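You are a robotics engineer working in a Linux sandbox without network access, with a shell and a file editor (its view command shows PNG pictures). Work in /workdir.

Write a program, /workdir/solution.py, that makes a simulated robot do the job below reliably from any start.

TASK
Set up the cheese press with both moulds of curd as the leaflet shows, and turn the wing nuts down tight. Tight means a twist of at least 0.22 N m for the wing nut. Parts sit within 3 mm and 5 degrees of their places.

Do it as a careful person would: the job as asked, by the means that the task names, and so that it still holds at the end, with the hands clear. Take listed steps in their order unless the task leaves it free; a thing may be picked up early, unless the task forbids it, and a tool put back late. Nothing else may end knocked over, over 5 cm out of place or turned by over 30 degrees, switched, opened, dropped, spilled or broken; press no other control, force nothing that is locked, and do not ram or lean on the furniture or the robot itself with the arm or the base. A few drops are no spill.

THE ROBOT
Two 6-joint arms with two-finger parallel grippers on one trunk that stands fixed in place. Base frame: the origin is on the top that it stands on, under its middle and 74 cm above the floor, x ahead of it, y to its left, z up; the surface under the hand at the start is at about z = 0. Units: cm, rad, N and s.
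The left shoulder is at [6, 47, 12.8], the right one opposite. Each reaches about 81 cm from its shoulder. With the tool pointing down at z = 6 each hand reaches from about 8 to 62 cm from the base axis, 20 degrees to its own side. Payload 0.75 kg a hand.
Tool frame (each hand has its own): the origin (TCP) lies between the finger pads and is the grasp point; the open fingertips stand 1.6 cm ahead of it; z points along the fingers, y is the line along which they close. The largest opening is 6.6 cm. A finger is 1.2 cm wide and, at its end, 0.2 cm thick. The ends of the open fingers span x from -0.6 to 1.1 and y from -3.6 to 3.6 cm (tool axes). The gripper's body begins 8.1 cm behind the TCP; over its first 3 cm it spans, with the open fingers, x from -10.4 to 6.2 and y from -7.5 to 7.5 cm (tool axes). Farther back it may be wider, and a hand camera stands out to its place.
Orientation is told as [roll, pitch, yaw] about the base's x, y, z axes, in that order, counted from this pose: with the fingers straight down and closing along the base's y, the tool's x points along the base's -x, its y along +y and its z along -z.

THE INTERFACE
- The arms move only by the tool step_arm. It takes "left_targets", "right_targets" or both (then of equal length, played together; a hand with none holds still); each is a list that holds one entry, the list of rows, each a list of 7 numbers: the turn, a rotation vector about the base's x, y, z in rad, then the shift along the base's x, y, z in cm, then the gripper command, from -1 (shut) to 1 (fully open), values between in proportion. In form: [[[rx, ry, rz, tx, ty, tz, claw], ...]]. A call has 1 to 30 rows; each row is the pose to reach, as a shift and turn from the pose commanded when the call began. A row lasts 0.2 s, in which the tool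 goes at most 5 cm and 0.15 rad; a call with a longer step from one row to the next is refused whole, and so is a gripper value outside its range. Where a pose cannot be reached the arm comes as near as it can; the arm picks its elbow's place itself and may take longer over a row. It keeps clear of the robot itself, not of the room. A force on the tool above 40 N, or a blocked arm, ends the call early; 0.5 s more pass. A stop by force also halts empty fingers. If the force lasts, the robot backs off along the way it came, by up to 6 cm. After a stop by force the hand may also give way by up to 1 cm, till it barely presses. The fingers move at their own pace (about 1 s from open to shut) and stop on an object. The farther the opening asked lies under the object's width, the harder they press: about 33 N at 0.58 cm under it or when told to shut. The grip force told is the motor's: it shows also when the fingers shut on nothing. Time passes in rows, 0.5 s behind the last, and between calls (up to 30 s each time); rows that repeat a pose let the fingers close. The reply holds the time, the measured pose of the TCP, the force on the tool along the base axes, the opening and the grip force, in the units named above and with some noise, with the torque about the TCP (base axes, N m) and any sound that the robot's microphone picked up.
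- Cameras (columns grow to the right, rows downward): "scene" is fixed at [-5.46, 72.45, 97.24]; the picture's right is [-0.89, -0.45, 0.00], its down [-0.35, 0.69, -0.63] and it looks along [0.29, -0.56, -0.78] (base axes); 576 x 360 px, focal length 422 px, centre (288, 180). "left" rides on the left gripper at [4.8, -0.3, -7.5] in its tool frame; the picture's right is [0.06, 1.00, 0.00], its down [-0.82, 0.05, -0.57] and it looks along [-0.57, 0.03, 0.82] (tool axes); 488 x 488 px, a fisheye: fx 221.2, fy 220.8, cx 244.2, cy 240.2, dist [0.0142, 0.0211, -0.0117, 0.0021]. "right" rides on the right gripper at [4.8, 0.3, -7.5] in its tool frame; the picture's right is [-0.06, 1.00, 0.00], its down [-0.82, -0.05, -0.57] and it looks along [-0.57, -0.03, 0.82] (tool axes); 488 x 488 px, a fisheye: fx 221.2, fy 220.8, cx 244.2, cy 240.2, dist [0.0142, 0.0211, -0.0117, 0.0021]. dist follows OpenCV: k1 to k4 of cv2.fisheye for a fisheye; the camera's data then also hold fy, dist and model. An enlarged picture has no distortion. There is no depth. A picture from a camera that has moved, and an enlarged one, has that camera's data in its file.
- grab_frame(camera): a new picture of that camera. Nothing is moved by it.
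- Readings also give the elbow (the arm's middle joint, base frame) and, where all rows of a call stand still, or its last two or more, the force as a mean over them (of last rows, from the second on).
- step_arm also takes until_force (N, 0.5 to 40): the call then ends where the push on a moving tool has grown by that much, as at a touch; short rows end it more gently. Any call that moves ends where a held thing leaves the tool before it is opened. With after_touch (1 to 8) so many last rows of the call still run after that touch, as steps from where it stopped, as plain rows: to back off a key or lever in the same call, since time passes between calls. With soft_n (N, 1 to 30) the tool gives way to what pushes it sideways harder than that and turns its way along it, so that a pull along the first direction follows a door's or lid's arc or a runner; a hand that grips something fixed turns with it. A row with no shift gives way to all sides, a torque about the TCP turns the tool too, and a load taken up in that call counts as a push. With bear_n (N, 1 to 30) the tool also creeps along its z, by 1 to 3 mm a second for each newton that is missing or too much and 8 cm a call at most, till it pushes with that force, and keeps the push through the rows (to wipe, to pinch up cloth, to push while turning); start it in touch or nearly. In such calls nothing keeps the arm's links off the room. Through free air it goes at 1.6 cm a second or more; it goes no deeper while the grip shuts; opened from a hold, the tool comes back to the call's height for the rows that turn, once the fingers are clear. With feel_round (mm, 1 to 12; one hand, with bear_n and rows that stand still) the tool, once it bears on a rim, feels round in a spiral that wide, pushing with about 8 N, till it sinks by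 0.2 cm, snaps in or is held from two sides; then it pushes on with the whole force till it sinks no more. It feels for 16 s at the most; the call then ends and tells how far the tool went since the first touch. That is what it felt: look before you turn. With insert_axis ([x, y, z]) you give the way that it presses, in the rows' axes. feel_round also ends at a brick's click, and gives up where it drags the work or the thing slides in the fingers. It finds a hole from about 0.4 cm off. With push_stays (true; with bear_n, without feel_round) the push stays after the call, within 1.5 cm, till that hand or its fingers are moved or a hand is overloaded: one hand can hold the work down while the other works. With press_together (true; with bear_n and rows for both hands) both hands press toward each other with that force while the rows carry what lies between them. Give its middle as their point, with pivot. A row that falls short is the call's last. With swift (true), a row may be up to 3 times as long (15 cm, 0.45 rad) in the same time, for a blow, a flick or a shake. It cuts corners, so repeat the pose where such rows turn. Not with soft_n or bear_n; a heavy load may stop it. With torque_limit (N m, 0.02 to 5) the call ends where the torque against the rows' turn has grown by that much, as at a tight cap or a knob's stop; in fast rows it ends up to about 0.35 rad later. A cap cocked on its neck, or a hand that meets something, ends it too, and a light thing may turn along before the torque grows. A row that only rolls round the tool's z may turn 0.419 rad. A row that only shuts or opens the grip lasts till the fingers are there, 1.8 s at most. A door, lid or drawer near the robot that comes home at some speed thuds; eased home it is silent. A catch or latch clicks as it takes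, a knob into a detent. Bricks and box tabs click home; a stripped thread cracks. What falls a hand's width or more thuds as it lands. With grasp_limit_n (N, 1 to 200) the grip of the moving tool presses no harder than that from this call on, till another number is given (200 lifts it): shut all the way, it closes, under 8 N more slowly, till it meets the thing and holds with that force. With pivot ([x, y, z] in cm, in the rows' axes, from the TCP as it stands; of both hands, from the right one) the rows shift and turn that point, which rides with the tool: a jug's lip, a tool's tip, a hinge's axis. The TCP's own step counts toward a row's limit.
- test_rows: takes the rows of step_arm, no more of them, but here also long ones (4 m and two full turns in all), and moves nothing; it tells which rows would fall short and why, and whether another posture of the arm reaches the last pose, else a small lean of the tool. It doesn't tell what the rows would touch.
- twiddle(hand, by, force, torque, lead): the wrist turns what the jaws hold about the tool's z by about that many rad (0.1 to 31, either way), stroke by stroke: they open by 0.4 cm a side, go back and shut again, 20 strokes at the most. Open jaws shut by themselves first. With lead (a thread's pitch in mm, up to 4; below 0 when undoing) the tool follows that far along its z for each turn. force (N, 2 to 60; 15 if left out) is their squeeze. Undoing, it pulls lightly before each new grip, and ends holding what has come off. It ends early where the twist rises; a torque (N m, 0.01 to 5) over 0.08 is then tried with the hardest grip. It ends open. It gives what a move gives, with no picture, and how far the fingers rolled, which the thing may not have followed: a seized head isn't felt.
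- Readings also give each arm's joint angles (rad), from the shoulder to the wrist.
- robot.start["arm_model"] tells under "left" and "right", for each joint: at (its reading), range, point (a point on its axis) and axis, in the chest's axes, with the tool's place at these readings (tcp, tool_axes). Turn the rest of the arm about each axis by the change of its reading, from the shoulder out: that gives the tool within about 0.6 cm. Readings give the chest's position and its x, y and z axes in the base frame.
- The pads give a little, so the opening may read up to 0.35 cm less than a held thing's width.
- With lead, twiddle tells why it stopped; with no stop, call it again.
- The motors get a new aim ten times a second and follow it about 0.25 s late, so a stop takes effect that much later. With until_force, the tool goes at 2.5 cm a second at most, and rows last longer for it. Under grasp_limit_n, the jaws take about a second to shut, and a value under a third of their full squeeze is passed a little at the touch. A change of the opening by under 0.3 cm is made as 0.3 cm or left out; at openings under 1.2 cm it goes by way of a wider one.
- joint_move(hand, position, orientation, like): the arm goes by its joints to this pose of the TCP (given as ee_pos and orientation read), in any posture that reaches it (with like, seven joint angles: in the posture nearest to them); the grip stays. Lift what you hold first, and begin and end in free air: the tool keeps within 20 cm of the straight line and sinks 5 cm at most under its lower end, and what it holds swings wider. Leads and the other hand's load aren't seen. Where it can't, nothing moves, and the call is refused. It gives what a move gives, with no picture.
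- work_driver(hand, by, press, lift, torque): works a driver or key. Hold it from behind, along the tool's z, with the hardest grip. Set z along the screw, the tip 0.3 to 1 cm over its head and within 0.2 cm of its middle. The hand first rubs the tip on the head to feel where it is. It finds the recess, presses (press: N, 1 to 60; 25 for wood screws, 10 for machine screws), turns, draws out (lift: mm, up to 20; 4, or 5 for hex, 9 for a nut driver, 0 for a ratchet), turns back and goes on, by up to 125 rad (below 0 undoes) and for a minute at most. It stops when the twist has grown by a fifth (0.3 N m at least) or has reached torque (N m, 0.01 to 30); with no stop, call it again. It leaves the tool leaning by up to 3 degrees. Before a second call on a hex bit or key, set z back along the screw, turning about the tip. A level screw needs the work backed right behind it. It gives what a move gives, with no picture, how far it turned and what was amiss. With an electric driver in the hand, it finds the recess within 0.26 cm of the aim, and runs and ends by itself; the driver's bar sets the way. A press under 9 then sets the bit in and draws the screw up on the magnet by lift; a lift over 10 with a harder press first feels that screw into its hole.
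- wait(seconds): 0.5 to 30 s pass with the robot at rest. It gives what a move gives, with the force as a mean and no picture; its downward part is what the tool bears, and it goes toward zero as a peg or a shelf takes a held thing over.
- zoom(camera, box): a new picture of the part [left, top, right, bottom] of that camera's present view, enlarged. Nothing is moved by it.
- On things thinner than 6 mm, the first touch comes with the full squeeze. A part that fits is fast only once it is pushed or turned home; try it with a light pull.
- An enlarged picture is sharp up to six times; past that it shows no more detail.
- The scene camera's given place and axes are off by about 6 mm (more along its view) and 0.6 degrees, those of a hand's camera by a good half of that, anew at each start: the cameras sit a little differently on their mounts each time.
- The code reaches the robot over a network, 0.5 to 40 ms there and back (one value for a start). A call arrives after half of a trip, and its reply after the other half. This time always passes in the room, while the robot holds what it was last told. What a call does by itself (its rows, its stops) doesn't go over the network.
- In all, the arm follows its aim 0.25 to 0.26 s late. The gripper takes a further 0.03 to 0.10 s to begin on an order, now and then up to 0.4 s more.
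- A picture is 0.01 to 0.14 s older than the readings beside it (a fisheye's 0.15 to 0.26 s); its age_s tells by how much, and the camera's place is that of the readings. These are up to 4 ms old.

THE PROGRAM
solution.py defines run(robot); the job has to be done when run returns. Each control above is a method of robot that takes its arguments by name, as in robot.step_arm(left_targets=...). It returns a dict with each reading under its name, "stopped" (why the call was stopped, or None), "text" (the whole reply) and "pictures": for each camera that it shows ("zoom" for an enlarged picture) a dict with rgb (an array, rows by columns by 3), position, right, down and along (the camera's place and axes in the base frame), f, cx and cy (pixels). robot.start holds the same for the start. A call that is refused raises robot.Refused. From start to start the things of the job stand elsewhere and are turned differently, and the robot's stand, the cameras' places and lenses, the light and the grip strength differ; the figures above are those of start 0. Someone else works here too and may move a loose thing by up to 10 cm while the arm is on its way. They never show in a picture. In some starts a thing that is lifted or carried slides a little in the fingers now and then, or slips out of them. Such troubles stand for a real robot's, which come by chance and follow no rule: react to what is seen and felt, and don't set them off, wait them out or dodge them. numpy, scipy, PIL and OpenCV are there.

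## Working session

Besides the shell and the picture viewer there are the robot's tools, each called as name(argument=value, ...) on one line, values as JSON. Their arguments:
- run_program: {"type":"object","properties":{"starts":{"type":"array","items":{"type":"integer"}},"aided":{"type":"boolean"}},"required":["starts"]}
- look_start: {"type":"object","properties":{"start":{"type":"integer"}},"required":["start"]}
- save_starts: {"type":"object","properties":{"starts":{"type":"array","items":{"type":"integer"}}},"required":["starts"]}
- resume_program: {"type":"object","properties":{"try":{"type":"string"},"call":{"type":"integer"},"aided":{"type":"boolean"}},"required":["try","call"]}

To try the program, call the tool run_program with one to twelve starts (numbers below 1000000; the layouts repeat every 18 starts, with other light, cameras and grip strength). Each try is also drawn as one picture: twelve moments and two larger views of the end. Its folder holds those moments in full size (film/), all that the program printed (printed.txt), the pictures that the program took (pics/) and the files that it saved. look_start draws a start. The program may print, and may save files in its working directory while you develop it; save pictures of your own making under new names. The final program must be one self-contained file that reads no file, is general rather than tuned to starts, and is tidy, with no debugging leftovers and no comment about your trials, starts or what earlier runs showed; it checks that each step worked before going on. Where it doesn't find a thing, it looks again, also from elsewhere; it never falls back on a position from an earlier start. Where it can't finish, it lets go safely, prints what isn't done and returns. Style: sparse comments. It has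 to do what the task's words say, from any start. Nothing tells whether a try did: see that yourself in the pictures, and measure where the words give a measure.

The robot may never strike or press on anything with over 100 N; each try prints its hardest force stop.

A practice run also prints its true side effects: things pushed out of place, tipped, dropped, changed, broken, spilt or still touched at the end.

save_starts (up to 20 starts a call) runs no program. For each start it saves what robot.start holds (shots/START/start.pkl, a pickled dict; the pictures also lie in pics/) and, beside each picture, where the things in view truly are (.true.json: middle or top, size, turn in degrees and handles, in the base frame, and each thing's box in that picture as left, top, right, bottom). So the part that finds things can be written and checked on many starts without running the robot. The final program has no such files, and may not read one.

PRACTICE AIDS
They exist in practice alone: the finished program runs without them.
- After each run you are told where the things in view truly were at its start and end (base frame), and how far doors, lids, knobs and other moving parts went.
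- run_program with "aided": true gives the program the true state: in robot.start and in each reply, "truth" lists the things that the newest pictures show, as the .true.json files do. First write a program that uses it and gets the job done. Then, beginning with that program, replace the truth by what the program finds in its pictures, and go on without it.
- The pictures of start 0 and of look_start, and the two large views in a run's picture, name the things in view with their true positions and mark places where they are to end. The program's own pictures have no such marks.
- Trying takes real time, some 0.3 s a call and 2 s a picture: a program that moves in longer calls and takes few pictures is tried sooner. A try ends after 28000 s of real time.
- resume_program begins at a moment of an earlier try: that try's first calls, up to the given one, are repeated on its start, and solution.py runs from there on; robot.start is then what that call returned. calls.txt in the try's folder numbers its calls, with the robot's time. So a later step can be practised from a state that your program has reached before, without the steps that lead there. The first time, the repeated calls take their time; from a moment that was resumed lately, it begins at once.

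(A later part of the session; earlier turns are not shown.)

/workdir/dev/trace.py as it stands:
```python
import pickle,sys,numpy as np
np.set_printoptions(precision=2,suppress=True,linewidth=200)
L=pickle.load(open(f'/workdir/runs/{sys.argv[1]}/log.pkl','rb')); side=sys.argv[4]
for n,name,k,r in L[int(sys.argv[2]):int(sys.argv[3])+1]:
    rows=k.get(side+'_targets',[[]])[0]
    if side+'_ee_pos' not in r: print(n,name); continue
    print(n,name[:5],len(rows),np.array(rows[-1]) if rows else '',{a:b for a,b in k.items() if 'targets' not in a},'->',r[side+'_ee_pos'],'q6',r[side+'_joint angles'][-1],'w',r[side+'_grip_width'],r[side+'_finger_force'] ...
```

```bash
cd /workdir && cat src/g_bench.py; cat dev/debug.py dev/main.py dev/main_final.py dev/main_resume.py; ls runs | grep 037
```

```text
# ---------------------------------------------------------------- the bench

class Part:
    def __init__(self, shape):
        self.shape, self.pose = shape, None
        self.found = self.seated = False


class Bench:
    """Knows what stands where, and moves the hands about among it."""
    VIEWS = ((15, 24), (32, 24), (28, 44), (42, 16), (10, 6), (36, 0), (10, 32), (44, 38), (22, 56), (22, 34))
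    GLOVE = Shape("hand", [circle(1, 0, 4)], HAND + fingers(6.6))

    def __init__(self, robot):
        self.rig = Rig(robot)
        self.arms, self.active, self.card, self.grey = self.rig.arms, [], None, {}
        self.parts = [Part(s) for s in (PAN, BAR, FOLLOWER, FOLLOWER, MOULD, MOULD, SPRING, SPRING, COLLAR, COLLAR, NUT, NUT)]
        self.stand = Shape("stand", [circle(1, 0, 4)], [drum(6, 0, 12, (-1, 0)), drum(4, 12, 45, (-3, 0))] + [
            drum(r, 0, z, arm.chain.shoulder[:2]) for arm in self.arms for r, z in ((10, 1.5), (6.5, 18))])

    def things(self, *without):
        known = [(np.eye(4), self.stand), (self.rig.press if self.rig.guess.any() else None, PRESS), (self.card, CARD)]
        known += [(part.pose, part.shape) for part in self.parts if part not in without]
        return [(pose, shape) for pose, shape in known if pose is not None and shape not in without]

    def known(self, *without):
        return self.things(*without, *(part for part in self.parts if not part.found))

    def others(self, *without):
        """What may hide a thing from the camera."""
        held = [(arm.pose @ arm.hold, arm.load.shape) for arm in self.arms if arm.load not in (None, *without)]
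        return [(pose, shape.solids) for pose, shape in self.known(*without) + held]

    def travel(self, arm, goal, *without):
        for other in self.arms:
            if other is not arm and other in self.active:
                self.park(other)
        if arm not in self.active or np.abs(arm.aimed - arm.q).max() > 0.07:
            arm.wake()
        self.active = [arm]
        self.go(arm, goal, *without)

    def go(self, arm, goal, *without):
        q = arm.solve(goal, margin=0.03)
        if q is None:
            raise Trouble("a pose is out of reach")
        space = Space(self.things(*without) + [(other.pose, self.GLOVE) for other in self.arms if other is not arm])
        for _ in range(2):
            if not all(arm.follow(leg, 2.4 if arm.load else 3.6) for leg in route(arm, q, space)):
                raise Trouble(f"the {arm.side} hand was stopped on its way")
            if norm(gap(goal, arm.pose) * (10, 10, 10, 1, 1, 1)) < 2:
                return
            arm.wake()
        raise Trouble(f"the {arm.side} hand did not get there")

    def park(self, arm):
        self.go(arm, hand_pose(arm.chain.shoulder * (1, 1, 0) + (16, 3 * arm.sign, 28), 0))
        self.active = [other for other in self.active if other is not arm]

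    def view(self, arm, point, height, yaw=0.0, lean=0.0):
        """A picture from above a point, or from as near to that as the arm gets; or None."""
        place = np.r_[point[:2], height] + (4 - height * np.tan(lean)) * np.array([np.cos(yaw), np.sin(yaw), 0])
        outward = (place - arm.chain.shoulder) * (1, 1, 0)
        space = Space(self.things())
        for pull in range(0, 30, 2):
            T = hand_pose(place + pull * outward / norm(outward) * np.sign(25 - norm(outward)), yaw, lean)
            if arm.solve(T, margin=0.12) is not None and space.room(T, 6.6).min() > 2.5:
                with contextlib.suppress(Trouble):
                    self.travel(arm, T)
                    if arm.claw < 1:
                        arm.grip(6.6)
                    return arm.look()
                break
        return None

    def calibrate(self, arm):
        """Learn the arm's errors, and the press's place, from several sides."""
        rig, sign = self.rig, arm.sign
        self.view(arm, (20, sign * 4), 28)
        picture = arm.look(apply(arm.pose, UP / 2), 10)
        picture.blockers = []
        pose, cov, share, _ = fit(picture, finger_outline(arm.width), picture.tool,
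                                  camera_spread(picture, picture.tool, 0.6, 0.5), (24, 18) + WIDE)
        say("fingers", share, gap(pose, picture.tool)[3:])  #D
        if share > 0.5:
            rig.note(picture, None, pose, cov)
        for x, y, yaw in ((20, 4, 0), (28, 4, 0), (24, 12, 1.4), (12, 4, 0), (36, 8, 0.5), (22, -8, 1.2), (24, 22, 0)):
            picture = self.view(arm, (x, sign * y), 28, -sign * yaw)
            sighting = picture and find_press(picture)
            if sighting:
                break
        else:
            raise Trouble("the press was not found")
        pose, cov = sighting
        if not rig.guess.any():
            rig.assume(pose)
        rig.note(picture, PRESS, pose @ flat(0, 0, 0, np.pi * (pose[:3, 0] @ rig.press[:3, 0] < 0)), cov)
        sightings = 0
        for y, z, yaw, lean in ((10, 24, 1.2, 0), (4, 22, 2.4, 0), (2, 22, 0.1, 0), (4, 21, 0.7, -0.3), (16, 21, 1.5, 0),
                                (-6, 22, 1.3, 0.45), (6, 25, 1.9, 0), (0, 25, 0.5, 0.2), (8, 24, 0, 0)):
            picture = self.view(arm, rig.press[:2, 3] + (0, sign * y), z, -sign * yaw, lean)
            if picture is None:
                continue
            spread = camera_spread(picture, rig.press, 1.5, 1)
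            pose, cov, share, n = fit(picture, PRESS, rig.press, spread, WIDE)
            if share < 0.78:
                pose = home_in(picture, PRESS, rig.press, spread + spread_of(2.5, 0.5))
                pose, cov, share, n = fit(picture, PRESS, pose, spread, WIDE)
            say("sight", share, n, gap(pose, rig.press)[3:])  #D
            if share > 0.72 and n > 100:
                rig.note(picture, PRESS, pose, cov)
                sightings += 1
            if sightings == 6:
                return
        if sightings < 3:
            raise Trouble(f"the {arm.side} hand's camera could not be matched to the press")

    def find_leaflet(self):
        for arm, y in itertools.product(self.arms, (26, 44, 8)):
            with contextlib.suppress(Trouble):
                self.travel(arm, hand_pose((20, arm.sign * y, 28), 0, 0.85))
                self.card = find_card(arm.look())
            if self.card is not None:
                return

    def plausible(self, picture, part, pose, shown):
        shape, others, grey = part.shape, self.others(part), self.grey[picture.arm]
        return (in_view(picture, shape, pose, others) > shown and coloured_like(picture, shape, pose, grey, others)
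                and (shape is not NUT or pose[2, 3] > 2.3 or on_bare_table(picture, shape, pose, grey, others)))

    def confirm(self, picture, part, guess, reach, shown=0.3):
        """Find a standing part near a guess; small parts have to show in an enlarged picture too."""
        shape, others = part.shape, self.others(part)
        needed = {NUT: 0.58, PAN: 0.62, BAR: 0.78}.get(shape, 0.7)
        pose, worth = spot(picture, shape, guess, reach, others)
        taken = Space(self.known(part)).points
        if worth < needed - 0.18 or norm(taken - pose[:3, 3], axis=1).min() < 1.2 or not self.plausible(picture, part, pose, shown):
            return False
        rough = worth  #D
        if shape.radius < 4:
            picture = picture.arm.look(apply(pose, shape.middle), 2 * shape.radius + 3)
            pose, worth = spot(picture, shape, pose, 0.4, others)
        say("confirm", shape.name, apply(pose, shape.middle), np.degrees(yaw_of(pose)), rough, worth, truly(self, part, pose))  #D
        if shown < 0.5: snap("confirm", picture, (shape, pose, others))  #D
        if worth > needed:
            part.pose, part.found = flat(*pose[:2, 3], np.clip(pose[2, 3], -0.15, 0.15), yaw_of(pose)), True
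        return worth > needed

    def patch(self, picture, part, middle):
        return Patch(picture, part.shape, middle, self.grey[picture.arm], self.known(part))

    def examine(self, arm, part, guess, anew):
        """Make out in a close picture how a fallen part lies."""
        shape, others, middle = part.shape, self.others(part), apply(guess, part.shape.middle)
        picture = arm.look(middle, 2 * shape.radius + 4) if shape.radius < 4 else arm.look()
        patch, guesses, reach = self.patch(picture, part, middle), [guess], 0.6 + 0.1 * shape.radius
        if anew:
            place = np.r_[middle[:2], max(0, lowest(guess, shape.solids))]
            guesses += [pose for pose, _ in likely_poses(picture, patch, place, reach, others)[:4]]
        P = Space(self.known(part)).points
        near = norm(P[:, :2] - middle[:2], axis=1).min() < shape.radius
        ways = (False,) if lowest(guess, shape.solids) > 1 else (True, False) if near else (True,)
        found = [(*size_up(picture, patch, pose, reach, others, level), 0.08 * (not level)) for pose in guesses for level in ways]
        pose, worth, doubt = max(found, key=lambda entry: entry[1] - entry[2])
        say("sized", shape.name, apply(pose, shape.middle), np.degrees(yaw_of(pose)), np.degrees(tilt_of(pose)), worth, doubt, patch.overlap(pose), truly(self, part, pose))  #D
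        snap("sized", picture, (shape, pose, others))  #D
        sunk = min(solid.outside(apply(inv(pose), P)).min() for solid in shape.solids) < -0.7
        if shape is MOULD and anew and tilt_of(pose) > 0.8:
            pose = right_way_round(picture, pose, others)
        if pose is not None and worth - doubt > 0.6 and not sunk and self.plausible(picture, part, pose, 0.3):
            part.pose, part.found = pose, True

    def recheck(self, picture, part):
        """See from close by that a part is still there, else look round for it."""
        self.grey.setdefault(picture.arm, Chart(picture, 0, self.others()).grey)
        part.found = False
        if standing(part.pose):
            self.confirm(picture, part, part.pose, 1.2)
        else:
            self.examine(picture.arm, part, part.pose, False)
        self.review(picture)

    def review(self, picture):
        """Look in a fresh picture for the parts that are missing."""
        for shape in dict.fromkeys(part.shape for part in self.parts if self.missing(part)):
            chart = Chart(picture, shape.height / 2, self.others())
            self.grey[picture.arm] = chart.grey
            for guess in seeds(chart, shape):
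                wanted = [part for part in self.parts if part.shape is shape and self.missing(part)]
                taken = any(part.found and part.pose is not None and part.shape is shape
                            and norm(part.pose[:2, 3] - guess[:2, 3]) < shape.radius + 1 for part in self.parts)
                if wanted and not taken and picture.scale(guess[:3, 3]) > 4.4:
                    part = min(wanted, key=lambda p: 99 if p.pose is None else norm(p.pose[:2, 3] - guess[:2, 3]))
                    self.confirm(picture, part, guess, min(5, 1 + 0.8 * shape.radius), 0.7)

    def rummage(self, picture, part, point):
        """Look for a part that may have fallen over or onto something: round a point, and wherever its colour shows."""
        shape, others, tries = part.shape, self.others(part), []
        P = Space(self.known(part, self.stand, CARD)).points
        leads = [guess[:3, 3] for guess in seeds(Chart(picture, min(shape.radius, shape.height / 2), others), shape)]
        for cell in grid(range(-9, 10, 3), range(-9, 10, 3)) + point[:2]:
            heights = np.r_[0, P[norm(P[:, :2] - cell, axis=1) < 1.2, 2]]
            leads += [np.r_[cell, z] for z in {heights[heights < top].max().round(1) for top in (8.5, 11.5)}]
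        for lead in leads:
            patch = self.patch(picture, part, lead + shape.middle)
            if patch.signs[24:72, 24:72].mean() > 0.04:
                tries += [(pose, score - 0.1 * (lead[2] > 1)) for pose, score in likely_poses(picture, patch, lead, 1.5, others)[:3]
                          if self.plausible(picture, part, pose, 0.4)]
        done = []
        for pose, score in sorted(tries, key=lambda entry: -entry[1]):
            middle = apply(pose, shape.middle)
            if not part.found and len(done) < 4 and score > 0.9 and all(norm(middle - other) > 1.5 for other in done):
                say("lead", middle, np.degrees(tilt_of(pose)), score)  #D
                done.append(middle)
                self.examine(picture.arm, part, pose, True)

    def missing(self, part):
        return not part.found and all(arm.load is not part for arm in self.arms)

    def seek(self, parts):
        """Look from place after place till these parts are found, first where one of them was last."""
        views = [(arm, np.array([x, arm.sign * y]), yaw) for yaw in (0, 1.3) for some in (self.VIEWS[:3], self.VIEWS[3:])
                 for arm in self.arms for x, y in some]
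        for last in [part.pose for part in parts if not part.found and part.pose is not None][:1]:
            arms = sorted(self.arms, key=lambda arm: norm(last[:3, 3] - arm.chain.shoulder) - 8 * (arm in self.active))
            views.sort(key=lambda view: norm(view[1] - last[:2, 3]) + 5 * (view[0] is not arms[0]) + 10 * view[2])
            views[:0] = [(arms[0], last[:2, 3] + (x, 0), yaw) for x, yaw in ((0, 0.2), (-6, 1.0), (6, 2.2))]
        for arm, point, yaw in views:
            if all(part.found for part in parts):
                return
            picture = self.view(arm, point, 22 if yaw else 27, -arm.sign * yaw)
            if picture is not None:
                self.review(picture)
                for part in parts:
                    if not part.found and (yaw or part.pose is not None):
                        self.rummage(picture, part, point)
        lost = [part.shape.name for part in parts if not part.found]
        if lost:
            raise Trouble("not found: " + ", ".join(lost))


# ================================================================ development aids (not in the final program)
import pickle as _pickle, time as _time
np.set_printoptions(precision=2, suppress=True, linewidth=220)
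_LOG, _NOTES = [], []


class _Recorder:
    def __init__(self, robot):
        self._robot, self.start, self.Refused, self.n = robot, robot.start, robot.Refused, 0
        _LOG.append((0, "start", {}, _strip(robot.start)))

    def __getattr__(self, name):
        def call(**k):
            r = getattr(self._robot, name)(**k)
            self.n += 1
            _LOG.append((self.n, name, k, _strip(r)))
            return r
        return call


def _strip(r):
    r = dict(r)
    r["pictures"] = {c: {k: v for k, v in p.items() if k != "rgb"} for c, p in r.get("pictures", {}).items()}
    return r


def say(*a):
    _NOTES.append(f"[{len(_LOG) - 1}] " + " ".join(f"{v:.2f}" if isinstance(v, float) else str(v) for v in a))


def draw(p, items, scale=1):
    im = cv2.resize(np.clip(p.rgb, 0, 255).astype(np.uint8)[:, :, ::-1].copy(), None, fx=scale, fy=scale, interpolation=cv2.INTER_CUBIC)
    for (shape, pose, *o), col in zip(items, itertools.cycle([(0, 255, 0), (255, 0, 255), (0, 255, 255), (255, 255, 0)])):
        E = p.outline(shape, pose, *o)
        if len(E):
            for u in p.project(apply(pose, E[:, :3])):
                cv2.circle(im, tuple((u * scale * 4 - 2).astype(int)), 4, col, -1, shift=2)
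    return im


def _finish():
    _pickle.dump(_LOG, open("log.pkl", "wb"))
    open("notes.txt", "w").write("\n".join(_NOTES) + "\n")


_SNAPS = [0]


def snap(tag, p, *items):
    _SNAPS[0] += 1
    cv2.imwrite(f"s{len(_LOG) - 1:04d}_{tag}.jpg", draw(p, items))


_STATES = {}


def keep(job):
    rig, s = job.rig, _LOG[0][3]
    _STATES[len(_LOG) - 1] = _pickle.loads(_pickle.dumps(dict(
        start={k: v for k, v in s.items() if k not in ("truth", "taken", "text")}, state=rig.state, guess=rig.guess, cov=rig.cov, card=job.card,
        reply={k: v for k, v in rig.reply.items() if k.startswith(("left_", "right_"))},
        grey={a.side: g for a, g in job.grey.items()}, active=[a.side for a in job.active],
        aimed=[a.aimed for a in job.arms], arms=[(a.slack, a.claw, a.hold, None if a.load is None else job.parts.index(a.load)) for a in job.arms],
        parts=[(p.pose, p.found, p.seated) for p in job.parts])))
    _pickle.dump(_STATES, open("states.pkl", "wb"))


def restore(robot, blob):
    import base64
    d = _pickle.loads(base64.b64decode(blob))
    rec = _Recorder(robot)
    start = dict(d["start"])
    start["pictures"] = {c: dict(p, rgb=np.zeros((488, 488, 3), np.uint8)) for c, p in start["pictures"].items()}
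    rec.start = start
    _LOG[0] = (0, "start", {}, _strip(start))
    job = Job(rec)
    rig = job.rig
    rig.state, rig.guess, rig.cov, job.card, rig.reply = d["state"], d["guess"], d["cov"], d["card"], d["reply"]
    for a, (slack, claw, hold, load) in zip(job.arms, d["arms"]):
        a.errors, a.slack, a.claw, a.hold = rig.state[rig.share(a)[:-3]], slack, claw, hold
        a.load = None if load is None else job.parts[load]
        a.read()
        a.aimed = d['aimed'][job.arms.index(a)] if 'aimed' in d else a.q
        if a.side in d["grey"]: job.grey[a] = d["grey"][a.side]
    job.active = [a for a in job.arms if a.side in d["active"]]
    for p, v in zip(job.parts, d["parts"]):
        p.pose, p.found, p.seated = v
    return job


def nuts(job):
    return " ".join(f"{t['centre']} {t['yaw']:.0f} {t['tilt']:.0f}" for t in job.rig.reply.get("truth", []) if t["name"] == "wing nut" and t["centre"][2] > 5)


def truly(job, part, pose=None):
    pose = part.pose if pose is None else pose
    c = apply(pose, part.shape.middle)
    T = [t for e in _LOG[-3:] for t in e[3].get("truth", []) if part.shape.name in t["name"] and (part.shape is COLLAR) == ("collar" in t["name"])]
    if not T:
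        return ""
    t = min(T[::-1], key=lambda t: norm(t["centre"] - c))
    return f"true {t['centre']} y{t['yaw']:.0f} t{t['tilt']:.0f}"




def pan_truth(arm):
    if not AIDED[0]:
        return ""
    r = arm.rig.robot.grab_frame(camera=arm.side)
    return " ".join(f"{t['name'][:5]} {t['centre']} y{t['yaw']:.1f} t{t['tilt']:.1f}" for t in r.get("truth", []) if "pan" in t["name"] or "base" in t["name"] or t["name"] == "cheese press")


AIDED = [False]


def run(robot):
    job = Job(_Recorder(robot))
    try:
        job.work()
    except Trouble as t:
        print("TROUBLE", t)
        say("TROUBLE", t)
    finally:
        try:
            job.wind_up()
        finally:
            _finish()


def run(robot):
    job = Job(robot)
    try:
        job.work()
    except Trouble as trouble:
        print(f"Cannot go on: {trouble}.")
    finally:
        job.wind_up()


def run(robot):
    job = restore(robot, _BLOB)
    try:
        by = lambda s: [p for p in job.parts if p.shape is s]
        pan, = by(PAN)
        todo = [(MOULD, [Seat(pan, flat(*at, 0.4), 0.4) for at in RINGS]), (FOLLOWER, [Seat(m, flat(0, 0, 3), 2.2) for m in by(MOULD)])]
        todo += [(shape, [Seat(PRESS, flat(*at, z), ROD_TIP - z, SHOULDER - z) for at in places])
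                 for shape, places, z in ((BAR, [AXIS], 9.2), (SPRING, RODS, 11.2), (COLLAR, RODS, 14.3), (NUT, RODS, 15.3))]
        for shape, seats in todo:
            lost = [p for p in by(shape) if not p.seated and not p.found]
            if lost:
                free = [s for s in seats if not any(p.seated and norm(p.pose[:2, 3] - job.place_of(s)[:2, 3]) < 2 for p in by(shape))]
                job.install(lost[0], min(free, key=lambda s: norm(lost[0].pose[:2, 3] - job.place_of(s)[:2, 3])))
                break
    except Trouble as t:
        print("TROUBLE", t)
        say("TROUBLE", t)
    finally:
        try:
            job.wind_up()
        finally:
            _finish()
037_start161
037_start168
037_start169
037_start170
037_start171
037_start172
037_start173
037_start174
037_start175
037_start176
037_start177
037_start178
```

```bash
cd /workdir && for s in 161 178; do echo == $s; awk '/plan wing nut/{f=1} f' runs/037_start$s/notes.txt | grep -v "settle\|  down" | cut -c1-200 | head -90; done
```

```text
== 161
[500] plan wing nut right 2.65 4.32 lean 0.00 0.00  [ 16.91 -32.21   2.34]
[507] confirm wing nut [ 17.05 -32.21   1.29] 77.42 0.72 0.82 true [17.3, -32.3, 1.3] y-102 t0
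[512] take [-0.05 -0.09 -0.14]
[515] hold wing nut 4.30 0.83 77 [ 0.13 -0.19  0.02] [-0.    0.01  0.04]
[518] hold wing nut 4.30 0.83 77 [-0.15  0.99 -0.11] [0.   0.   0.02]
[519] seat press 0.88 112 [-0.04  0.02 -0.06]
[520]  close 0.84 32 [-0.01 -0.02  0.01]
[525]   sink [-0.04 -0.07  1.42] [-0.3 -0.5  0.7] [0.   4.95 0.   0.   0.41 0.  ] [24.9, -5.8, 17.9] -75 1
[526]   sink [-0.06 -0.13  0.98] [-1.  -1.3 -0.5] [0.   4.95 0.   0.   0.41 0.  ] [25.1, -5.8, 17.4] -74 4
[527]   sink [-0.1  -0.12  0.91] [-1.3 -2.6  3.7] [ 0.   11.31  0.    0.    0.41  0.  ] [25.0, -5.8, 17.2] -74 0
[529] first 2.79 [-0.03 -0.17  0.76] [-0.3 -0.6  8.9] [-0.11  0.12  0.08]  [25.0, -5.8, 17.1] -10 0
[532] pull 0.02 [ 3.9  9.1 -9.7] 4.30 [25.0, -5.8, 17.1] -10 0
[537] grip [ 0.04  0.03 -0.29] [-0.03  0.01 -0.14]
[542] wings 0.82 [24.74 -5.87 16.05] -1.42 [25.0, -5.8, 17.1] -10 0
[544] grip [-0.    0.04 -0.29] [-0.   -0.16  0.37]
[549] wings 0.82 [24.74 -5.9  16.03] -0.54 [25.0, -5.8, 17.1] -10 0
[551] grip [ 0.06  0.11 -0.  ] [ 0.15 -0.05  0.03]
[556] wings 0.84 [24.71 -5.89 16.01] 0.19 [25.0, -5.8, 17.1] -10 0
[558] grip [ 0.06 -0.02  0.15] [ 0.08 -0.21 -0.06]
[563] wings 0.87 [24.72 -5.9  16.03] 0.06 [25.0, -5.8, 17.1] -10 0
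[565] grip [ 0.01  0.05 -0.04] [ 0.09 -0.04 -0.02]
[570] wings 0.83 [24.72 -5.92 16.03] -0.01 [25.0, -5.8, 17.1] -10 0
[572] grip [0.07 0.11 0.17] [ 0.25 -0.12  0.07]
[577] wings 0.83 [24.73 -5.87 15.99] 0.39 [25.0, -5.8, 17.1] -10 0
[580] grip [-0.08  0.05 -0.09] [ 0.04 -0.04 -0.08]
[585] wings 0.83 [24.72 -5.89 16.05] -0.18 [25.0, -5.8, 17.1] -10 0
[588] grip [ 0.05  0.   -0.09] [ 0.03 -0.06  0.02]
[593] wings 0.85 [24.71 -5.89 16.02] -0.18 [25.0, -5.8, 17.1] -10 0
[595] grip [0.   0.11 0.12] [ 0.31 -0.14 -0.02]
[600] wings 0.84 [24.74 -5.88 16.03] 0.01 [25.0, -5.8, 17.1] -10 0
[602] grip [-0.03  0.08  0.2 ] [0.21 0.   0.07]
[604] stroke 0.75 [24.71 -5.88 17.29] 4.12 0.11 [0.4 1.  3.4] [25.0, -5.8, 17.1] -145 0
[608] wings 0.77 [24.66 -5.77 16.02] -1.12 [25.0, -5.8, 17.1] -145 0
[610] grip [ 0.05  0.04 -0.16] [-0.09  0.16  0.13]
[615] wings 0.83 [24.77 -5.87 15.96] -0.05 [25.0, -5.8, 17.1] -145 0
[617] grip [0.07 0.06 0.14] [ 0.02 -0.33 -0.08]
[622] wings 0.83 [24.79 -5.86 15.97] -0.28 [25.0, -5.8, 17.1] -145 0
[624] grip [-0.03  0.04  0.07] [ 0.13 -0.17  0.42]
[629] wings 0.83 [24.76 -5.88 15.98] 0.19 [25.0, -5.8, 17.1] -145 0
[632] grip [ 0.05  0.   -0.12] [-0.17  0.01 -0.12]
[637] wings 0.81 [24.79 -5.87 15.98] 0.21 [25.0, -5.8, 17.1] -145 0
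[639] grip [0.   0.05 0.01] [ 0.19 -0.07 -0.06]
[644] wings 0.84 [24.78 -5.85 15.99] 0.43 [25.0, -5.8, 17.1] -145 0
[646] grip [-0.03  0.03  0.18] [ 0.42 -0.05 -0.08]
[648] stroke 1.75 [24.69 -5.86 17.42] 4.26 0.08 [-0.9 -0.5  3.1] [25.0, -5.8, 17.0] 34 0
[650] grip [-0.12 -0.   -0.13] [-0.25  0.16  0.  ]
[655] wings 0.81 [24.76 -5.86 15.92] -0.27 [25.0, -5.8, 17.0] 34 0
[657] grip [0.09 0.16 0.07] [ 0.23 -0.2   0.18]
[659] stroke 2.75 [24.75 -5.89 17.23] 4.14 0.08 [-1.1  0.3 -1.1] [25.0, -5.8, 17.0] -145 0
[663] wings 0.80 [24.67 -5.75 15.91] -0.84 [25.0, -5.8, 17.0] -145 0
[665] grip [ 0.15  0.   -0.17] [-0.05 -0.09  0.3 ]
[670] wings 0.84 [24.77 -5.88 15.88] -0.71 [25.0, -5.8, 17.0] -145 0
[672] grip [ 0.15  0.02 -0.13] [-0.16  0.09  0.24]
[677] wings 0.86 [24.79 -5.87 15.85] -0.02 [25.0, -5.8, 17.0] -145 0
[680] grip [-0.01 -0.   -0.34] [ 0.01 -0.    0.16]
[685] wings 0.84 [24.79 -5.87 15.88] 0.26 [25.0, -5.8, 17.0] -145 0
[687] grip [-0.01  0.09 -0.02] [ 0.29  0.08 -0.09]
[689] stroke 3.75 [24.74 -5.93 17.13] 4.12 0.08 [0.2 1.  0.2] [25.0, -5.8, 16.9] 35 0
[693] wings 0.81 [24.68 -5.75 15.86] -0.72 [25.0, -5.8, 16.9] 35 0
[695] grip [0.1  0.09 0.27] [ 0.32 -0.15  0.27]
[697] stroke 4.74 [24.84 -6.04 17.49] 4.32 0.08 [ 0.2 -2.9  4.9] [25.0, -5.8, 16.8] -145 0
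[699] grip [ 0.01 -0.1  -0.21] [-0.66 -0.01  0.  ]
[704] wings 0.83 [24.77 -5.87 15.75] -0.27 [25.0, -5.8, 16.8] -145 0
[706] grip [-0.02  0.17  0.22] [ 0.45 -0.33  0.54]
[708] stroke 5.74 [24.74 -5.94 17.59] 4.32 0.07 [1.1 0.9 1.3] [25.0, -5.8, 16.8] 35 0
[710] grip [ 0.01 -0.06  0.33] [ 0.49 -0.09  0.  ]
[712] stroke 6.74 [24.63 -5.78 17.68] 4.32 0.05 [-0.1  1.9 -0.2] [25.0, -5.8, 16.7] -144 0
[714] trouble the wing nut did not get tight
[717] lead [ 23.18 -10.18   0.92] 90.00 1.01
[718] sized wing nut [22.56 -9.65  0.92] -146.94 95.38 0.54 0.00 0.66 true [25.0, -5.8, 16.7] y-144 t0
[718] lead [28.42 -4.56  3.2 ] 120.00 0.98
[719] sized wing nut [28.63 -4.04  1.97] 81.49 134.01 0.40 0.08 0.52 true [25.0, -5.8, 16.7] y-144 t0
[719] lead [ 21.66 -10.18   0.8 ] 120.00 0.98
[720] sized wing nut [22.55 -9.71  0.91] -153.24 97.58 0.46 0.00 0.76 true [25.0, -5.8, 16.7] y-144 t0
[720] lead [28.04 -1.56  4.7 ] 120.00 0.90
[721] sized wing nut [27.6  -2.89  8.77] 90.63 7.87 0.50 0.08 0.69 true [25.0, -5.8, 16.7] y-144 t0
[723] lead [27.28 -6.46 12.  ] 120.00 1.07
[724] sized wing nut [27.14 -5.68 12.79] 27.94 20.57 0.55 0.08 0.78 true [25.0, -5.8, 16.7] y-144 t0
[724] lead [ 25.04 -10.18   0.8 ] 120.00 1.05
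[725] sized wing nut [24.52 -9.19  1.23] 145.99 0.00 0.37 0.00 0.95 true [25.0, -5.8, 16.7] y-144 t0
[725] lead [20.18 -1.94  4.82] 90.00 1.05
[726] sized wing nut [20.9  -1.39  1.48] 88.40 84.19 0.30 0.08 0.42 true [25.0, -5.8, 16.7] y-144 t0
[726] lead [24.66 -7.56  3.2 ] 120.00 0.95
[727] sized wing nut [24.94 -7.37  1.11] -107.70 79.97 0.58 0.08 0.67 true [25.0, -5.8, 16.7] y-144 t0
[729] lead [ 25.02 -10.14   0.92] 90.00 1.36
[730] sized wing nut [ 24.86 -10.12   0.91] 179.24 97.71 0.48 0.00 0.68 true [25.0, -5.8, 16.7] y-144 t0
[730] lead [23.88 -9.    0.92] 90.00 1.20
[731] sized wing nut [23.76 -8.94  0.91] -176.56 94.35 0.60 0.00 0.70 true [25.0, -5.8, 16.7] y-144 t0
[731] lead [14.18 -7.43  0.92] 90.00 1.09
[732] sized wing nut [13.41 -7.47  0.9 ] 36.63 106.62 0.48 0.00 0.82 true [25.0, -5.8, 16.7] y-144 t0
== 178
[571] plan wing nut right 1.20 4.32 lean 0.00 0.00  [ 20.97 -40.35   2.44]
[576] confirm wing nut [ 21.05 -40.2    1.42] 101.19 0.63 0.78 true [20.9, -40.2, 1.3] y-78 t0
[581] take [-0.04 -0.18 -0.1 ]
[584] hold wing nut 4.30 0.68 77 [ 0.07 -0.31 -0.1 ] [-0.1  -0.04 -0.05]
[585] trouble the right hand was stopped on its way
[589] lead [ 25.53 -19.72   0.8 ] 120.00 1.06
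[590] sized wing nut [ 25.24 -20.65   0.97] 1.73 121.34 0.47 0.00 0.93 true [13.4, -34.0, 1.3] y-84 t0
[590] lead [ 18.25 -40.81   0.8 ] 120.00 0.97
[591] sized wing nut [ 18.16 -40.76   0.82] -91.79 119.86 0.50 0.00 0.60 true [18.2, -40.7, 0.8] y-91 t119
[593] lead [  8.87 -37.05   1.23] 0.00 1.40
[594] sized wing nut [  8.92 -36.8    0.91] -0.14 94.20 0.49 0.00 0.67 true [13.4, -34.0, 1.3] y-84 t0
[594] lead [ 16.01 -49.09   0.92] 90.00 1.35
[595] sized wing nut [ 16.1  -50.92   0.93] -91.76 89.52 0.49 0.00 0.66 true [18.2, -40.7, 0.8] y-91 t119
[595] lead [ 16.15 -50.72   0.92] 90.00 1.32
[596] sized wing nut [ 16.1  -50.91   0.93] -91.81 89.50 0.52 0.00 0.73 true [18.2, -40.7, 0.8] y-91 t119
[596] lead [ 18.97 -40.09   0.92] 90.00 1.14
[597] sized wing nut [ 18.17 -40.81   0.9 ] -91.79 119.11 0.60 0.00 0.72 true [18.2, -40.7, 0.8] y-91 t119
[597] trouble no hand can bring the wing nut to its place
[599] lead [ 18.12 -40.86   0.8 ] 120.00 1.21
[600] sized wing nut [ 18.17 -40.75   0.82] -91.89 119.86 0.53 0.00 0.64 true [18.2, -40.7, 0.8] y-91 t119
[600] lead [ 15.88 -51.     0.92] 90.00 1.16
[601] sized wing nut [ 15.15 -52.3    0.9 ] -134.92 102.04 0.45 0.00 0.56 true [18.2, -40.7, 0.8] y-91 t119
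[601] lead [ 10.26 -37.47   1.23] 0.00 1.13
[602] sized wing nut [  9.97 -36.77   0.91] 0.69 97.14 0.44 0.00 0.56 true [13.4, -34.0, 1.3] y-84 t0
[602] lead [  8.74 -36.71   0.92] 90.00 1.00
[603] sized wing nut [  9.89 -36.76   0.91] 2.17 97.17 0.47 0.00 0.69 true [13.4, -34.0, 1.3] y-84 t0
[605] lead [ 15.98 -50.69   0.92] 90.00 1.39
[606] sized wing nut [ 16.09 -50.91   0.91] -90.31 97.33 0.47 0.00 0.80 true [18.2, -40.7, 0.8] y-91 t119
[606] lead [  9.88 -37.86   1.23] 0.00 1.27
[607] sized wing nut [ 11.36 -38.02   0.91] -44.91 93.01 0.47 0.00 0.64 true [13.4, -34.0, 1.3] y-84 t0
[607] lead [ 18.12 -40.86   0.8 ] 120.00 1.27
[608] sized wing nut [ 18.16 -40.85   0.93] -91.27 122.67 0.60 0.00 0.72 true [18.2, -40.7, 0.8] y-91 t119
[608] trouble no hand can bring the wing nut to its place
[610] lead [ 18.07 -40.88   0.8 ] 120.00 1.12
[611] sized wing nut [ 18.18 -40.75   0.82] -91.87 119.97 0.53 0.00 0.64 true [18.2, -40.7, 0.8] y-91 t119
[611] lead [ 10.59 -37.5    1.23] 0.00 1.11
[612] sized wing nut [  9.8  -36.76   0.91] -0.41 97.14 0.44 0.00 0.56 true [13.4, -34.0, 1.3] y-84 t0
[612] lead [ 16.21 -50.64   0.92] 90.00 1.11
[613] sized wing nut [ 15.62 -51.83   0.9 ] -135.72 102.00 0.45 0.00 0.61 true [18.2, -40.7, 0.8] y-91 t119
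[613] lead [ 16.59 -48.02   1.23] 0.00 1.04
[614] sized wing nut [ 16.37 -47.87   1.23] 89.90 0.00 0.42 0.00 0.58 true [18.2, -40.7, 0.8] y-91 t119
[616] lead [ 15.83 -50.64   0.92] 90.00 1.37
[617] sized wing nut [ 16.09 -51.02   0.91] -91.73 97.09 0.48 0.00 0.78 true [18.2, -40.7, 0.8] y-91 t119
[617] lead [  9.83 -37.88   1.23] 0.00 1.31
[618] sized wing nut [  8.84 -36.82   0.91] 0.50 98.70 0.49 0.00 0.64 true [13.4, -34.0, 1.3] y-84 t0
[618] lead [ 18.07 -40.88   0.8 ] 120.00 1.30
[619] sized wing nut [ 18.15 -40.85   0.93] -91.34 122.35 0.60 0.00 0.71 true [18.2, -40.7, 0.8] y-91 t119
[619] trouble no hand can bring the wing nut to its place
[621] lead [ 18.83 -39.41   0.8 ] 120.00 1.10
[622] sized wing nut [ 18.73 -39.33   0.92] -73.70 90.75 0.37 0.00 0.47 true [18.2, -40.7, 0.8] y-91 t119
[622] lead [ 18.06 -40.89   0.8 ] 120.00 1.10
[623] sized wing nut [ 18.18 -40.75   0.8 ] -91.87 120.07 0.54 0.00 0.63 true [18.2, -40.7, 0.8] y-91 t119
[623] lead [ 10.59 -37.51   1.23] 0.00 1.08
[624] sized wing nut [  9.77 -36.75   0.91] -0.18 96.84 0.42 0.00 0.54 true [13.4, -34.0, 1.3] y-84 t0
[624] lead [ 16.21 -50.65   0.92] 90.00 1.07
[625] sized wing nut [ 15.78 -51.68   0.92] -138.85 102.36 0.47 0.00 0.61 true [18.2, -40.7, 0.8] y-91 t119
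[627] lead [ 16.21 -50.65   0.92] 90.00 1.30
[628] sized wing nut [ 16.12 -51.03   0.92] -92.23 97.39 0.47 0.00 0.77 true [18.2, -40.7, 0.8] y-91 t119
[628] lead [ 18.06 -40.89   0.8 ] 120.00 1.26
[629] sized wing nut [ 18.18 -40.88   0.93] -90.36 119.88 0.60 0.00 0.71 true [18.2, -40.7, 0.8] y-91 t119
[629] trouble no hand can bring the wing nut to its place
[631] lead [ 18.12 -40.91   0.8 ] 120.00 1.18
[632] sized wing nut [ 18.18 -40.76   0.8 ] -91.86 119.96 0.51 0.00 0.61 true [18.2, -40.7, 0.8] y-91 t119
[632] lead [ 18.5  -39.43   0.92] 90.00 1.14
[633] sized wing nut [ 18.72 -39.33   0.92] -72.75 90.83 0.35 0.00 0.46 true [18.2, -40.7, 0.8] y-91 t119
[633] lead [ 10.26 -37.53   1.23] 0.00 1.12
[634] sized wing nut [  9.65 -36.77   0.91] -0.56 96.90 0.45 0.00 0.57 true [13.4, -34.0, 1.3] y-84 t0
[634] lead [ 16.26 -50.67   0.92] 90.00 1.11
[635] sized wing nut [ 15.81 -51.67   0.9 ] -137.10 102.23 0.45 0.00 0.61 true [18.2, -40.7, 0.8] y-91 t119
[637] lead [ 15.88 -50.67   0.92] 90.00 1.31
[638] sized wing nut [ 16.12 -50.89   0.91] -91.21 97.50 0.47 0.00 0.76 true [18.2, -40.7, 0.8] y-91 t119
[638] lead [ 18.12 -40.91   0.8 ] 120.00 1.29
[639] sized wing nut [ 18.18 -40.85   0.93] -91.38 123.04 0.59 0.00 0.70 true [18.2, -40.7, 0.8] y-91 t119
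[639] lead [  9.88 -37.53   1.23] 0.00 1.28
[640] sized wing nut [  8.87 -36.82   0.91] 0.29 98.84 0.49 0.00 0.63 true [13.4, -34.0, 1.3] y-84 t0
[640] lead [  2.74 -37.91   0.8 ] 120.00 1.16
[641] sized wing nut [  1.95 -38.29   0.86] 47.16 110.90 0.49 0.00 0.76 true [13.4, -34.0, 1.3] y-84 t0
[643] lead [ 15.5  -51.43   0.92] 90.00 1.12
[644] sized wing nut [ 15.77 -51.86   0.92] -135.20 91.02 0.43 0.00 0.58 true [18.2, -40.7, 0.8] y-91 t119
[644] lead [ 18.5  -39.43   0.92] 90.00 1.10
[645] sized wing nut [ 18.7  -40.79   1.11] -80.61 80.36 0.34 0.00 0.64 true [18.2, -40.7, 0.8] y-91 t119
[645] lead [ 18.12 -40.91   0.8 ] 120.00 1.08
[646] sized wing nut [ 18.54 -40.83   1.17] -88.22 77.25 0.53 0.00 0.63 true [18.2, -40.7, 0.8] y-91 t119
[648] lead [ 16.09 -50.43   0.92] 90.00 1.32
[649] sized wing nut [ 16.38 -50.22   1.09] -89.59 81.40 0.46 0.00 0.68 true [18.2, -40.7, 0.8] y-91 t119
[649] lead [ 16.47 -48.9    1.23] 0.00 1.12
[650] sized wing nut [ 16.37 -48.07   1.36] 88.94 9.80 0.45 0.00 0.59 true [18.2, -40.7, 0.8] y-91 t119
[650] lead [ 17.5  -40.74   0.92] 90.00 1.08
[651] sized wing nut [ 18.15 -40.77   0.84] -91.91 119.88 0.47 0.00 0.58 true [18.2, -40.7, 0.8] y-91 t119
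[651] lead [ 25.67 -19.35   1.23] 0.00 0.96
```

```bash
cd /workdir && python dev/trace.py 037_start161 529 560 right; python dev/trace.py 037_start161 600 612 right; python dev/trace.py 037_start161 693 714 right
```

```text
529 step_ 11 [-0.05  0.06 -1.26  0.    0.    0.   -1.  ] {'torque_limit': 0.15} -> [24.44, -5.78, 18.62] q6 2.787 w 4.3 23.4 [-0.3, -0.6, 8.9] 
530 step_ 2 [ 0.01 -0.    0.01  0.01 -0.21  0.91 -1.  ] {} -> [24.44, -5.78, 18.63] q6 2.787 w 4.3 23.7 [0.8, 2.7, -0.6] 
531 step_ 3 [ 0.02 -0.01  0.   -0.08 -0.16  1.03 -1.  ] {} -> [24.44, -5.78, 18.64] q6 2.787 w 4.3 23.8 [2.5, 6.1, -7.6] 
532 step_ 3 [ 0.01 -0.    0.   -0.03 -0.07  0.4  -1.  ] {} -> [24.44, -5.78, 18.65] q6 2.787 w 4.3 23.7 [3.9, 9.1, -9.7] 
533 step_ 2 [-0.03  0.01 -0.    0.11  0.23 -1.41 -1.  ] {} -> [24.44, -5.78, 18.63] q6 2.787 w 4.3 24.3 [0.6, 2.6, 0.1] 
534 step_ 3 [0. 0. 0. 0. 0. 0. 1.] {} -> [24.46, -5.76, 18.63] q6 2.787 w 6.6 0.1 [1.2, 1.9, 1.1] 
535 step_ 25 [ 0.12 -0.19  3.13  0.   -0.   -0.    1.  ] {} -> [24.49, -5.99, 18.75] q6 -0.351 w 6.6 0.0 [-1.9, -2.2, -1.3] 
536 step_ 3 [-0.   -0.01 -0.01 -0.07  0.36 -1.74  1.  ] {} -> [24.71, -5.62, 17.84] q6 -0.344 w 6.6 0.1 [0.3, -0.4, 0.6] 
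537 step_ 2 [ 0.01 -0.01  0.   -0.3  -0.05  0.5   1.  ] {} -> [24.5, -5.58, 17.35] q6 -0.342 w 6.6 0.1 [1.2, 2.2, 0.1] 
538 step_ 3 [ 0.  0.  0.  0.  0.  0. -1.] {'grasp_limit_n': 20} -> [24.48, -5.58, 17.36] q6 -0.342 w 4.06 18.8 [2.0, 2.9, -0.1] 
539 step_ 3 [0.   0.   0.   0.   0.   0.   0.38] {} -> [24.48, -5.58, 17.37] q6 -0.342 w 4.56 0.0 [1.8, 2.1, 1.5] 
540 step_ 4 [ 0.   -0.    0.    0.15  0.04  3.74  0.38] {} -> [24.49, -5.67, 20.94] q6 -0.342 w 4.56 0.0 [-0.9, -2.1, -2.1] 
541 step_ 3 [0. 0. 0. 0. 0. 0. 1.] {} -> [24.52, -5.67, 20.97] q6 -0.342 w 6.56 0.0 [-0.6, -1.0, -1.2] 
542 zoom
543 step_ 3 [ 0.   -0.    0.02  0.    0.    0.    1.  ] {} -> [24.48, -5.63, 21.05] q6 -0.354 w 6.56 0.0 [-1.2, -1.9, -1.7] 
544 step_ 8 [-0.    0.01 -0.01  0.19 -0.21 -3.68  1.  ] {} -> [24.5, -5.63, 17.35] q6 -0.361 w 6.56 0.1 [1.2, 4.1, 0.7] 
545 step_ 3 [ 0.  0.  0.  0.  0.  0. -1.] {'grasp_limit_n': 20} -> [24.48, -5.64, 17.36] q6 -0.361 w 4.06 18.3 [1.7, 3.4, -0.2] 
546 step_ 3 [0.   0.   0.   0.   0.   0.   0.38] {} -> [24.48, -5.65, 17.37] q6 -0.361 w 4.56 0.1 [0.7, 2.6, 0.1] 
547 step_ 4 [ 0.   -0.    0.01  0.06 -0.02  3.8   0.38] {} -> [24.49, -5.8, 21.01] q6 -0.361 w 4.56 0.1 [-1.4, -0.5, -1.8] 
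548 step_ 3 [0. 0. 0. 0. 0. 0. 1.] {} -> [24.55, -5.82, 21.1] q6 -0.361 w 6.56 0.0 [-0.7, -1.4, -1.9] 
549 zoom
550 step_ 3 [ 0.   -0.    0.01  0.    0.    0.    1.  ] {} -> [24.52, -5.77, 21.15] q6 -0.37 w 6.56 0.0 [-1.1, -1.3, -1.7] 
551 step_ 8 [-0.02  0.01 -0.   -0.29  0.18 -4.44  1.  ] {} -> [24.56, -5.59, 17.64] q6 -0.37 w 6.56 0.0 [0.7, 0.7, 0.6] 
552 step_ 3 [ 0.  0.  0.  0.  0.  0. -1.] {'grasp_limit_n': 20} -> [24.48, -5.61, 17.57] q6 -0.37 w 4.12 18.9 [1.1, -2.0, 2.4] 
553 step_ 3 [0.  0.  0.  0.  0.  0.  0.4] {} -> [24.47, -5.61, 17.55] q6 -0.37 w 4.62 0.0 [-0.5, -1.3, 0.4] 
554 step_ 4 [ 0.02 -0.01  0.    0.12  0.02  4.17  0.4 ] {} -> [24.42, -5.62, 21.07] q6 -0.37 w 4.62 0.1 [-1.4, -1.9, -2.2] 
555 step_ 3 [0. 0. 0. 0. 0. 0. 1.] {} -> [24.44, -5.59, 21.16] q6 -0.37 w 6.6 0.0 [-2.7, -2.7, -1.3] 
556 zoom
557 step_ 3 [-0.  0. -0. -0. -0. -0.  1.] {} -> [24.46, -5.55, 21.19] q6 -0.37 w 6.6 0.0 [0.8, 0.9, 0.2] 
558 step_ 8 [-0.   -0.   -0.   -0.01 -0.26 -3.4   1.  ] {} -> [24.53, -5.72, 17.79] q6 -0.37 w 6.6 0.0 [1.2, 3.5, 2.3] 
559 step_ 3 [ 0.  0.  0.  0.  0.  0. -1.] {'grasp_limit_n': 20} -> [24.45, -5.76, 17.62] q6 -0.37 w 4.14 18.7 [0.7, 2.2, -0.3] 
560 step_ 3 [0.   0.   0.   0.   0.   0.   0.41] {} -> [24.45, -5.77, 17.63] q6 -0.372 w 4.64 0.1 [0.1, 1.4, 0.3] 
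600 zoom
601 step_ 3 [-0.  0. -0. -0. -0. -0.  1.] {} -> [24.56, -5.64, 20.95] q6 -0.363 w 6.6 0.0 [-0.5, -0.8, -0.8] 
602 step_ 8 [-0.02  0.01 -0.   -0.06 -0.04 -4.16  1.  ] {} -> [24.47, -5.61, 17.84] q6 -0.365 w 6.6 0.2 [-0.1, 0.9, 1.0] 
603 step_ 3 [ 0.  0.  0.  0.  0.  0. -1.] {'grasp_limit_n': 20} -> [24.47, -5.62, 17.76] q6 -0.365 w 4.24 18.4 [-0.4, 1.2, 0.2] 
604 step_ 19 [-0.09  0.14 -2.36 -0.    0.    0.   -1.  ] {'torque_limit': 0.12} -> [24.48, -5.68, 17.52] q6 1.99 w 4.12 16.0 [0.4, 1.0, 3.4] 
605 step_ 3 [0.  0.  0.  0.  0.  0.  0.4] {} -> [24.48, -5.68, 17.51] q6 1.991 w 4.62 0.1 [0.4, -0.3, 0.0] 
606 step_ 4 [ 0.01 -0.    0.    0.01  0.1   3.75  0.4 ] {} -> [24.49, -5.73, 20.91] q6 2.0 w 4.62 0.0 [-1.3, -2.6, -2.0] 
607 step_ 3 [0. 0. 0. 0. 0. 0. 1.] {} -> [24.5, -5.72, 20.93] q6 2.0 w 6.6 0.0 [-0.6, -2.6, -1.1] 
608 zoom
609 step_ 25 [-0.11  0.21 -3.11  0.   -0.   -0.    1.  ] {} -> [24.49, -5.59, 21.09] q6 -1.157 w 6.6 0.0 [-0.7, -2.1, -0.7] 
610 step_ 8 [-0.02  0.   -0.01 -0.33  0.13 -4.02  1.  ] {} -> [24.47, -5.52, 17.48] q6 -1.157 w 6.6 0.1 [1.3, 1.1, 1.2] 
611 step_ 3 [ 0.  0.  0.  0.  0.  0. -1.] {'grasp_limit_n': 20} -> [24.44, -5.62, 17.36] q6 -1.152 w 4.08 19.1 [0.7, -1.5, 4.3] 
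612 step_ 3 [0.   0.   0.   0.   0.   0.   0.39] {} -> [24.46, -5.54, 17.34] q6 -1.152 w 4.58 0.0 [0.4, -0.1, 1.0] 
693 zoom
694 step_ 25 [-0.1   0.24 -3.12  0.   -0.   -0.    1.  ] {} -> [24.52, -5.62, 21.33] q6 -1.147 w 6.6 0.0 [-0.7, -1.4, -0.1] 
695 step_ 9 [-0.02  0.   -0.01 -0.26  0.21 -4.3   1.  ] {} -> [24.54, -5.46, 17.91] q6 -1.147 w 6.6 0.2 [0.8, 0.2, 1.0] 
696 step_ 3 [ 0.  0.  0.  0.  0.  0. -1.] {'grasp_limit_n': 20} -> [24.34, -5.49, 17.78] q6 -1.145 w 4.32 19.0 [-0.3, -0.3, 6.7] 
697 step_ 25 [ 0.11 -0.17  3.13 -0.    0.    0.   -1.  ] {'torque_limit': 0.12} -> [24.6, -5.84, 17.71] q6 1.993 w 4.32 18.6 [0.2, -2.9, 4.9] 
698 step_ 3 [0. 0. 0. 0. 0. 0. 1.] {} -> [24.57, -5.67, 17.65] q6 1.993 w 6.6 0.1 [-0.3, -0.9, 0.5] 
699 step_ 25 [ 0.11 -0.17  3.14  0.   -0.   -0.    1.  ] {} -> [24.45, -5.65, 17.42] q6 -1.126 w 6.6 0.1 [1.0, -0.2, 0.2] 
700 step_ 3 [ 0.  0.  0.  0.  0.  0. -1.] {'grasp_limit_n': 20} -> [24.4, -5.59, 17.34] q6 -1.138 w 4.16 17.1 [0.2, -1.3, 0.0] 
701 step_ 3 [0.   0.   0.   0.   0.   0.   0.41] {} -> [24.35, -5.57, 17.34] q6 -1.138 w 4.64 0.0 [-1.1, -0.4, -0.9] 
702 step_ 4 [ 0.01 -0.01  0.    0.16 -0.1   4.14  0.41] {} -> [24.39, -5.67, 20.84] q6 -1.138 w 4.64 0.1 [-1.2, -0.6, -1.5] 
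703 step_ 3 [0. 0. 0. 0. 0. 0. 1.] {} -> [24.42, -5.67, 20.88] q6 -1.138 w 6.56 0.0 [-0.2, -1.3, -1.1] 
704 zoom
705 step_ 3 [ 0. -0.  0.  0.  0.  0.  1.] {} -> [24.44, -5.67, 20.95] q6 -1.138 w 6.56 0.1 [-0.8, -1.5, -1.5] 
706 step_ 8 [ 0.02 -0.   -0.01  0.05 -0.14 -3.1   1.  ] {} -> [24.52, -5.51, 17.86] q6 -1.15 w 6.56 0.1 [1.0, 4.3, 0.8] 
707 step_ 3 [ 0.  0.  0.  0.  0.  0. -1.] {'grasp_limit_n': 20} -> [24.41, -5.58, 17.87] q6 -1.152 w 4.32 18.3 [0.1, 0.3, -1.1] 
708 step_ 25 [ 0.08 -0.25  3.12 -0.    0.    0.   -1.  ] {'torque_limit': 0.12} -> [24.51, -5.74, 17.82] q6 1.986 w 4.32 18.8 [1.1, 0.9, 1.3] 
709 step_ 3 [0. 0. 0. 0. 0. 0. 1.] {} -> [24.5, -5.81, 17.91] q6 1.998 w 6.6 0.1 [0.1, -0.5, -1.4] 
710 step_ 25 [ 0.08 -0.25  3.13  0.   -0.   -0.    1.  ] {} -> [24.55, -5.73, 17.97] q6 -1.134 w 6.6 0.1 [0.1, 0.4, -0.7] 
711 step_ 3 [ 0.  0.  0.  0.  0.  0. -1.] {'grasp_limit_n': 20} -> [24.54, -5.78, 17.98] q6 -1.138 w 4.32 18.5 [-0.8, -0.4, -0.4] 
712 step_ 25 [-0.08  0.25 -3.13 -0.    0.    0.   -1.  ] {'torque_limit': 0.12} -> [24.4, -5.58, 17.91] q6 1.988 w 4.32 18.5 [-0.1, 1.9, -0.2] 
713 step_ 3 [0.   0.   0.   0.   0.   0.   0.58] {} -> [24.4, -5.6, 17.92] q6 1.988 w 5.2 0.1 [0.3, 1.5, -0.3] 
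714 step_ 4 [-0.    0.    0.01  0.04  0.15  3.54  0.58] {} -> [24.4, -5.62, 21.69] q6 1.991 w 5.2 0.2 [-0.9, -2.8, -0.8] 
```

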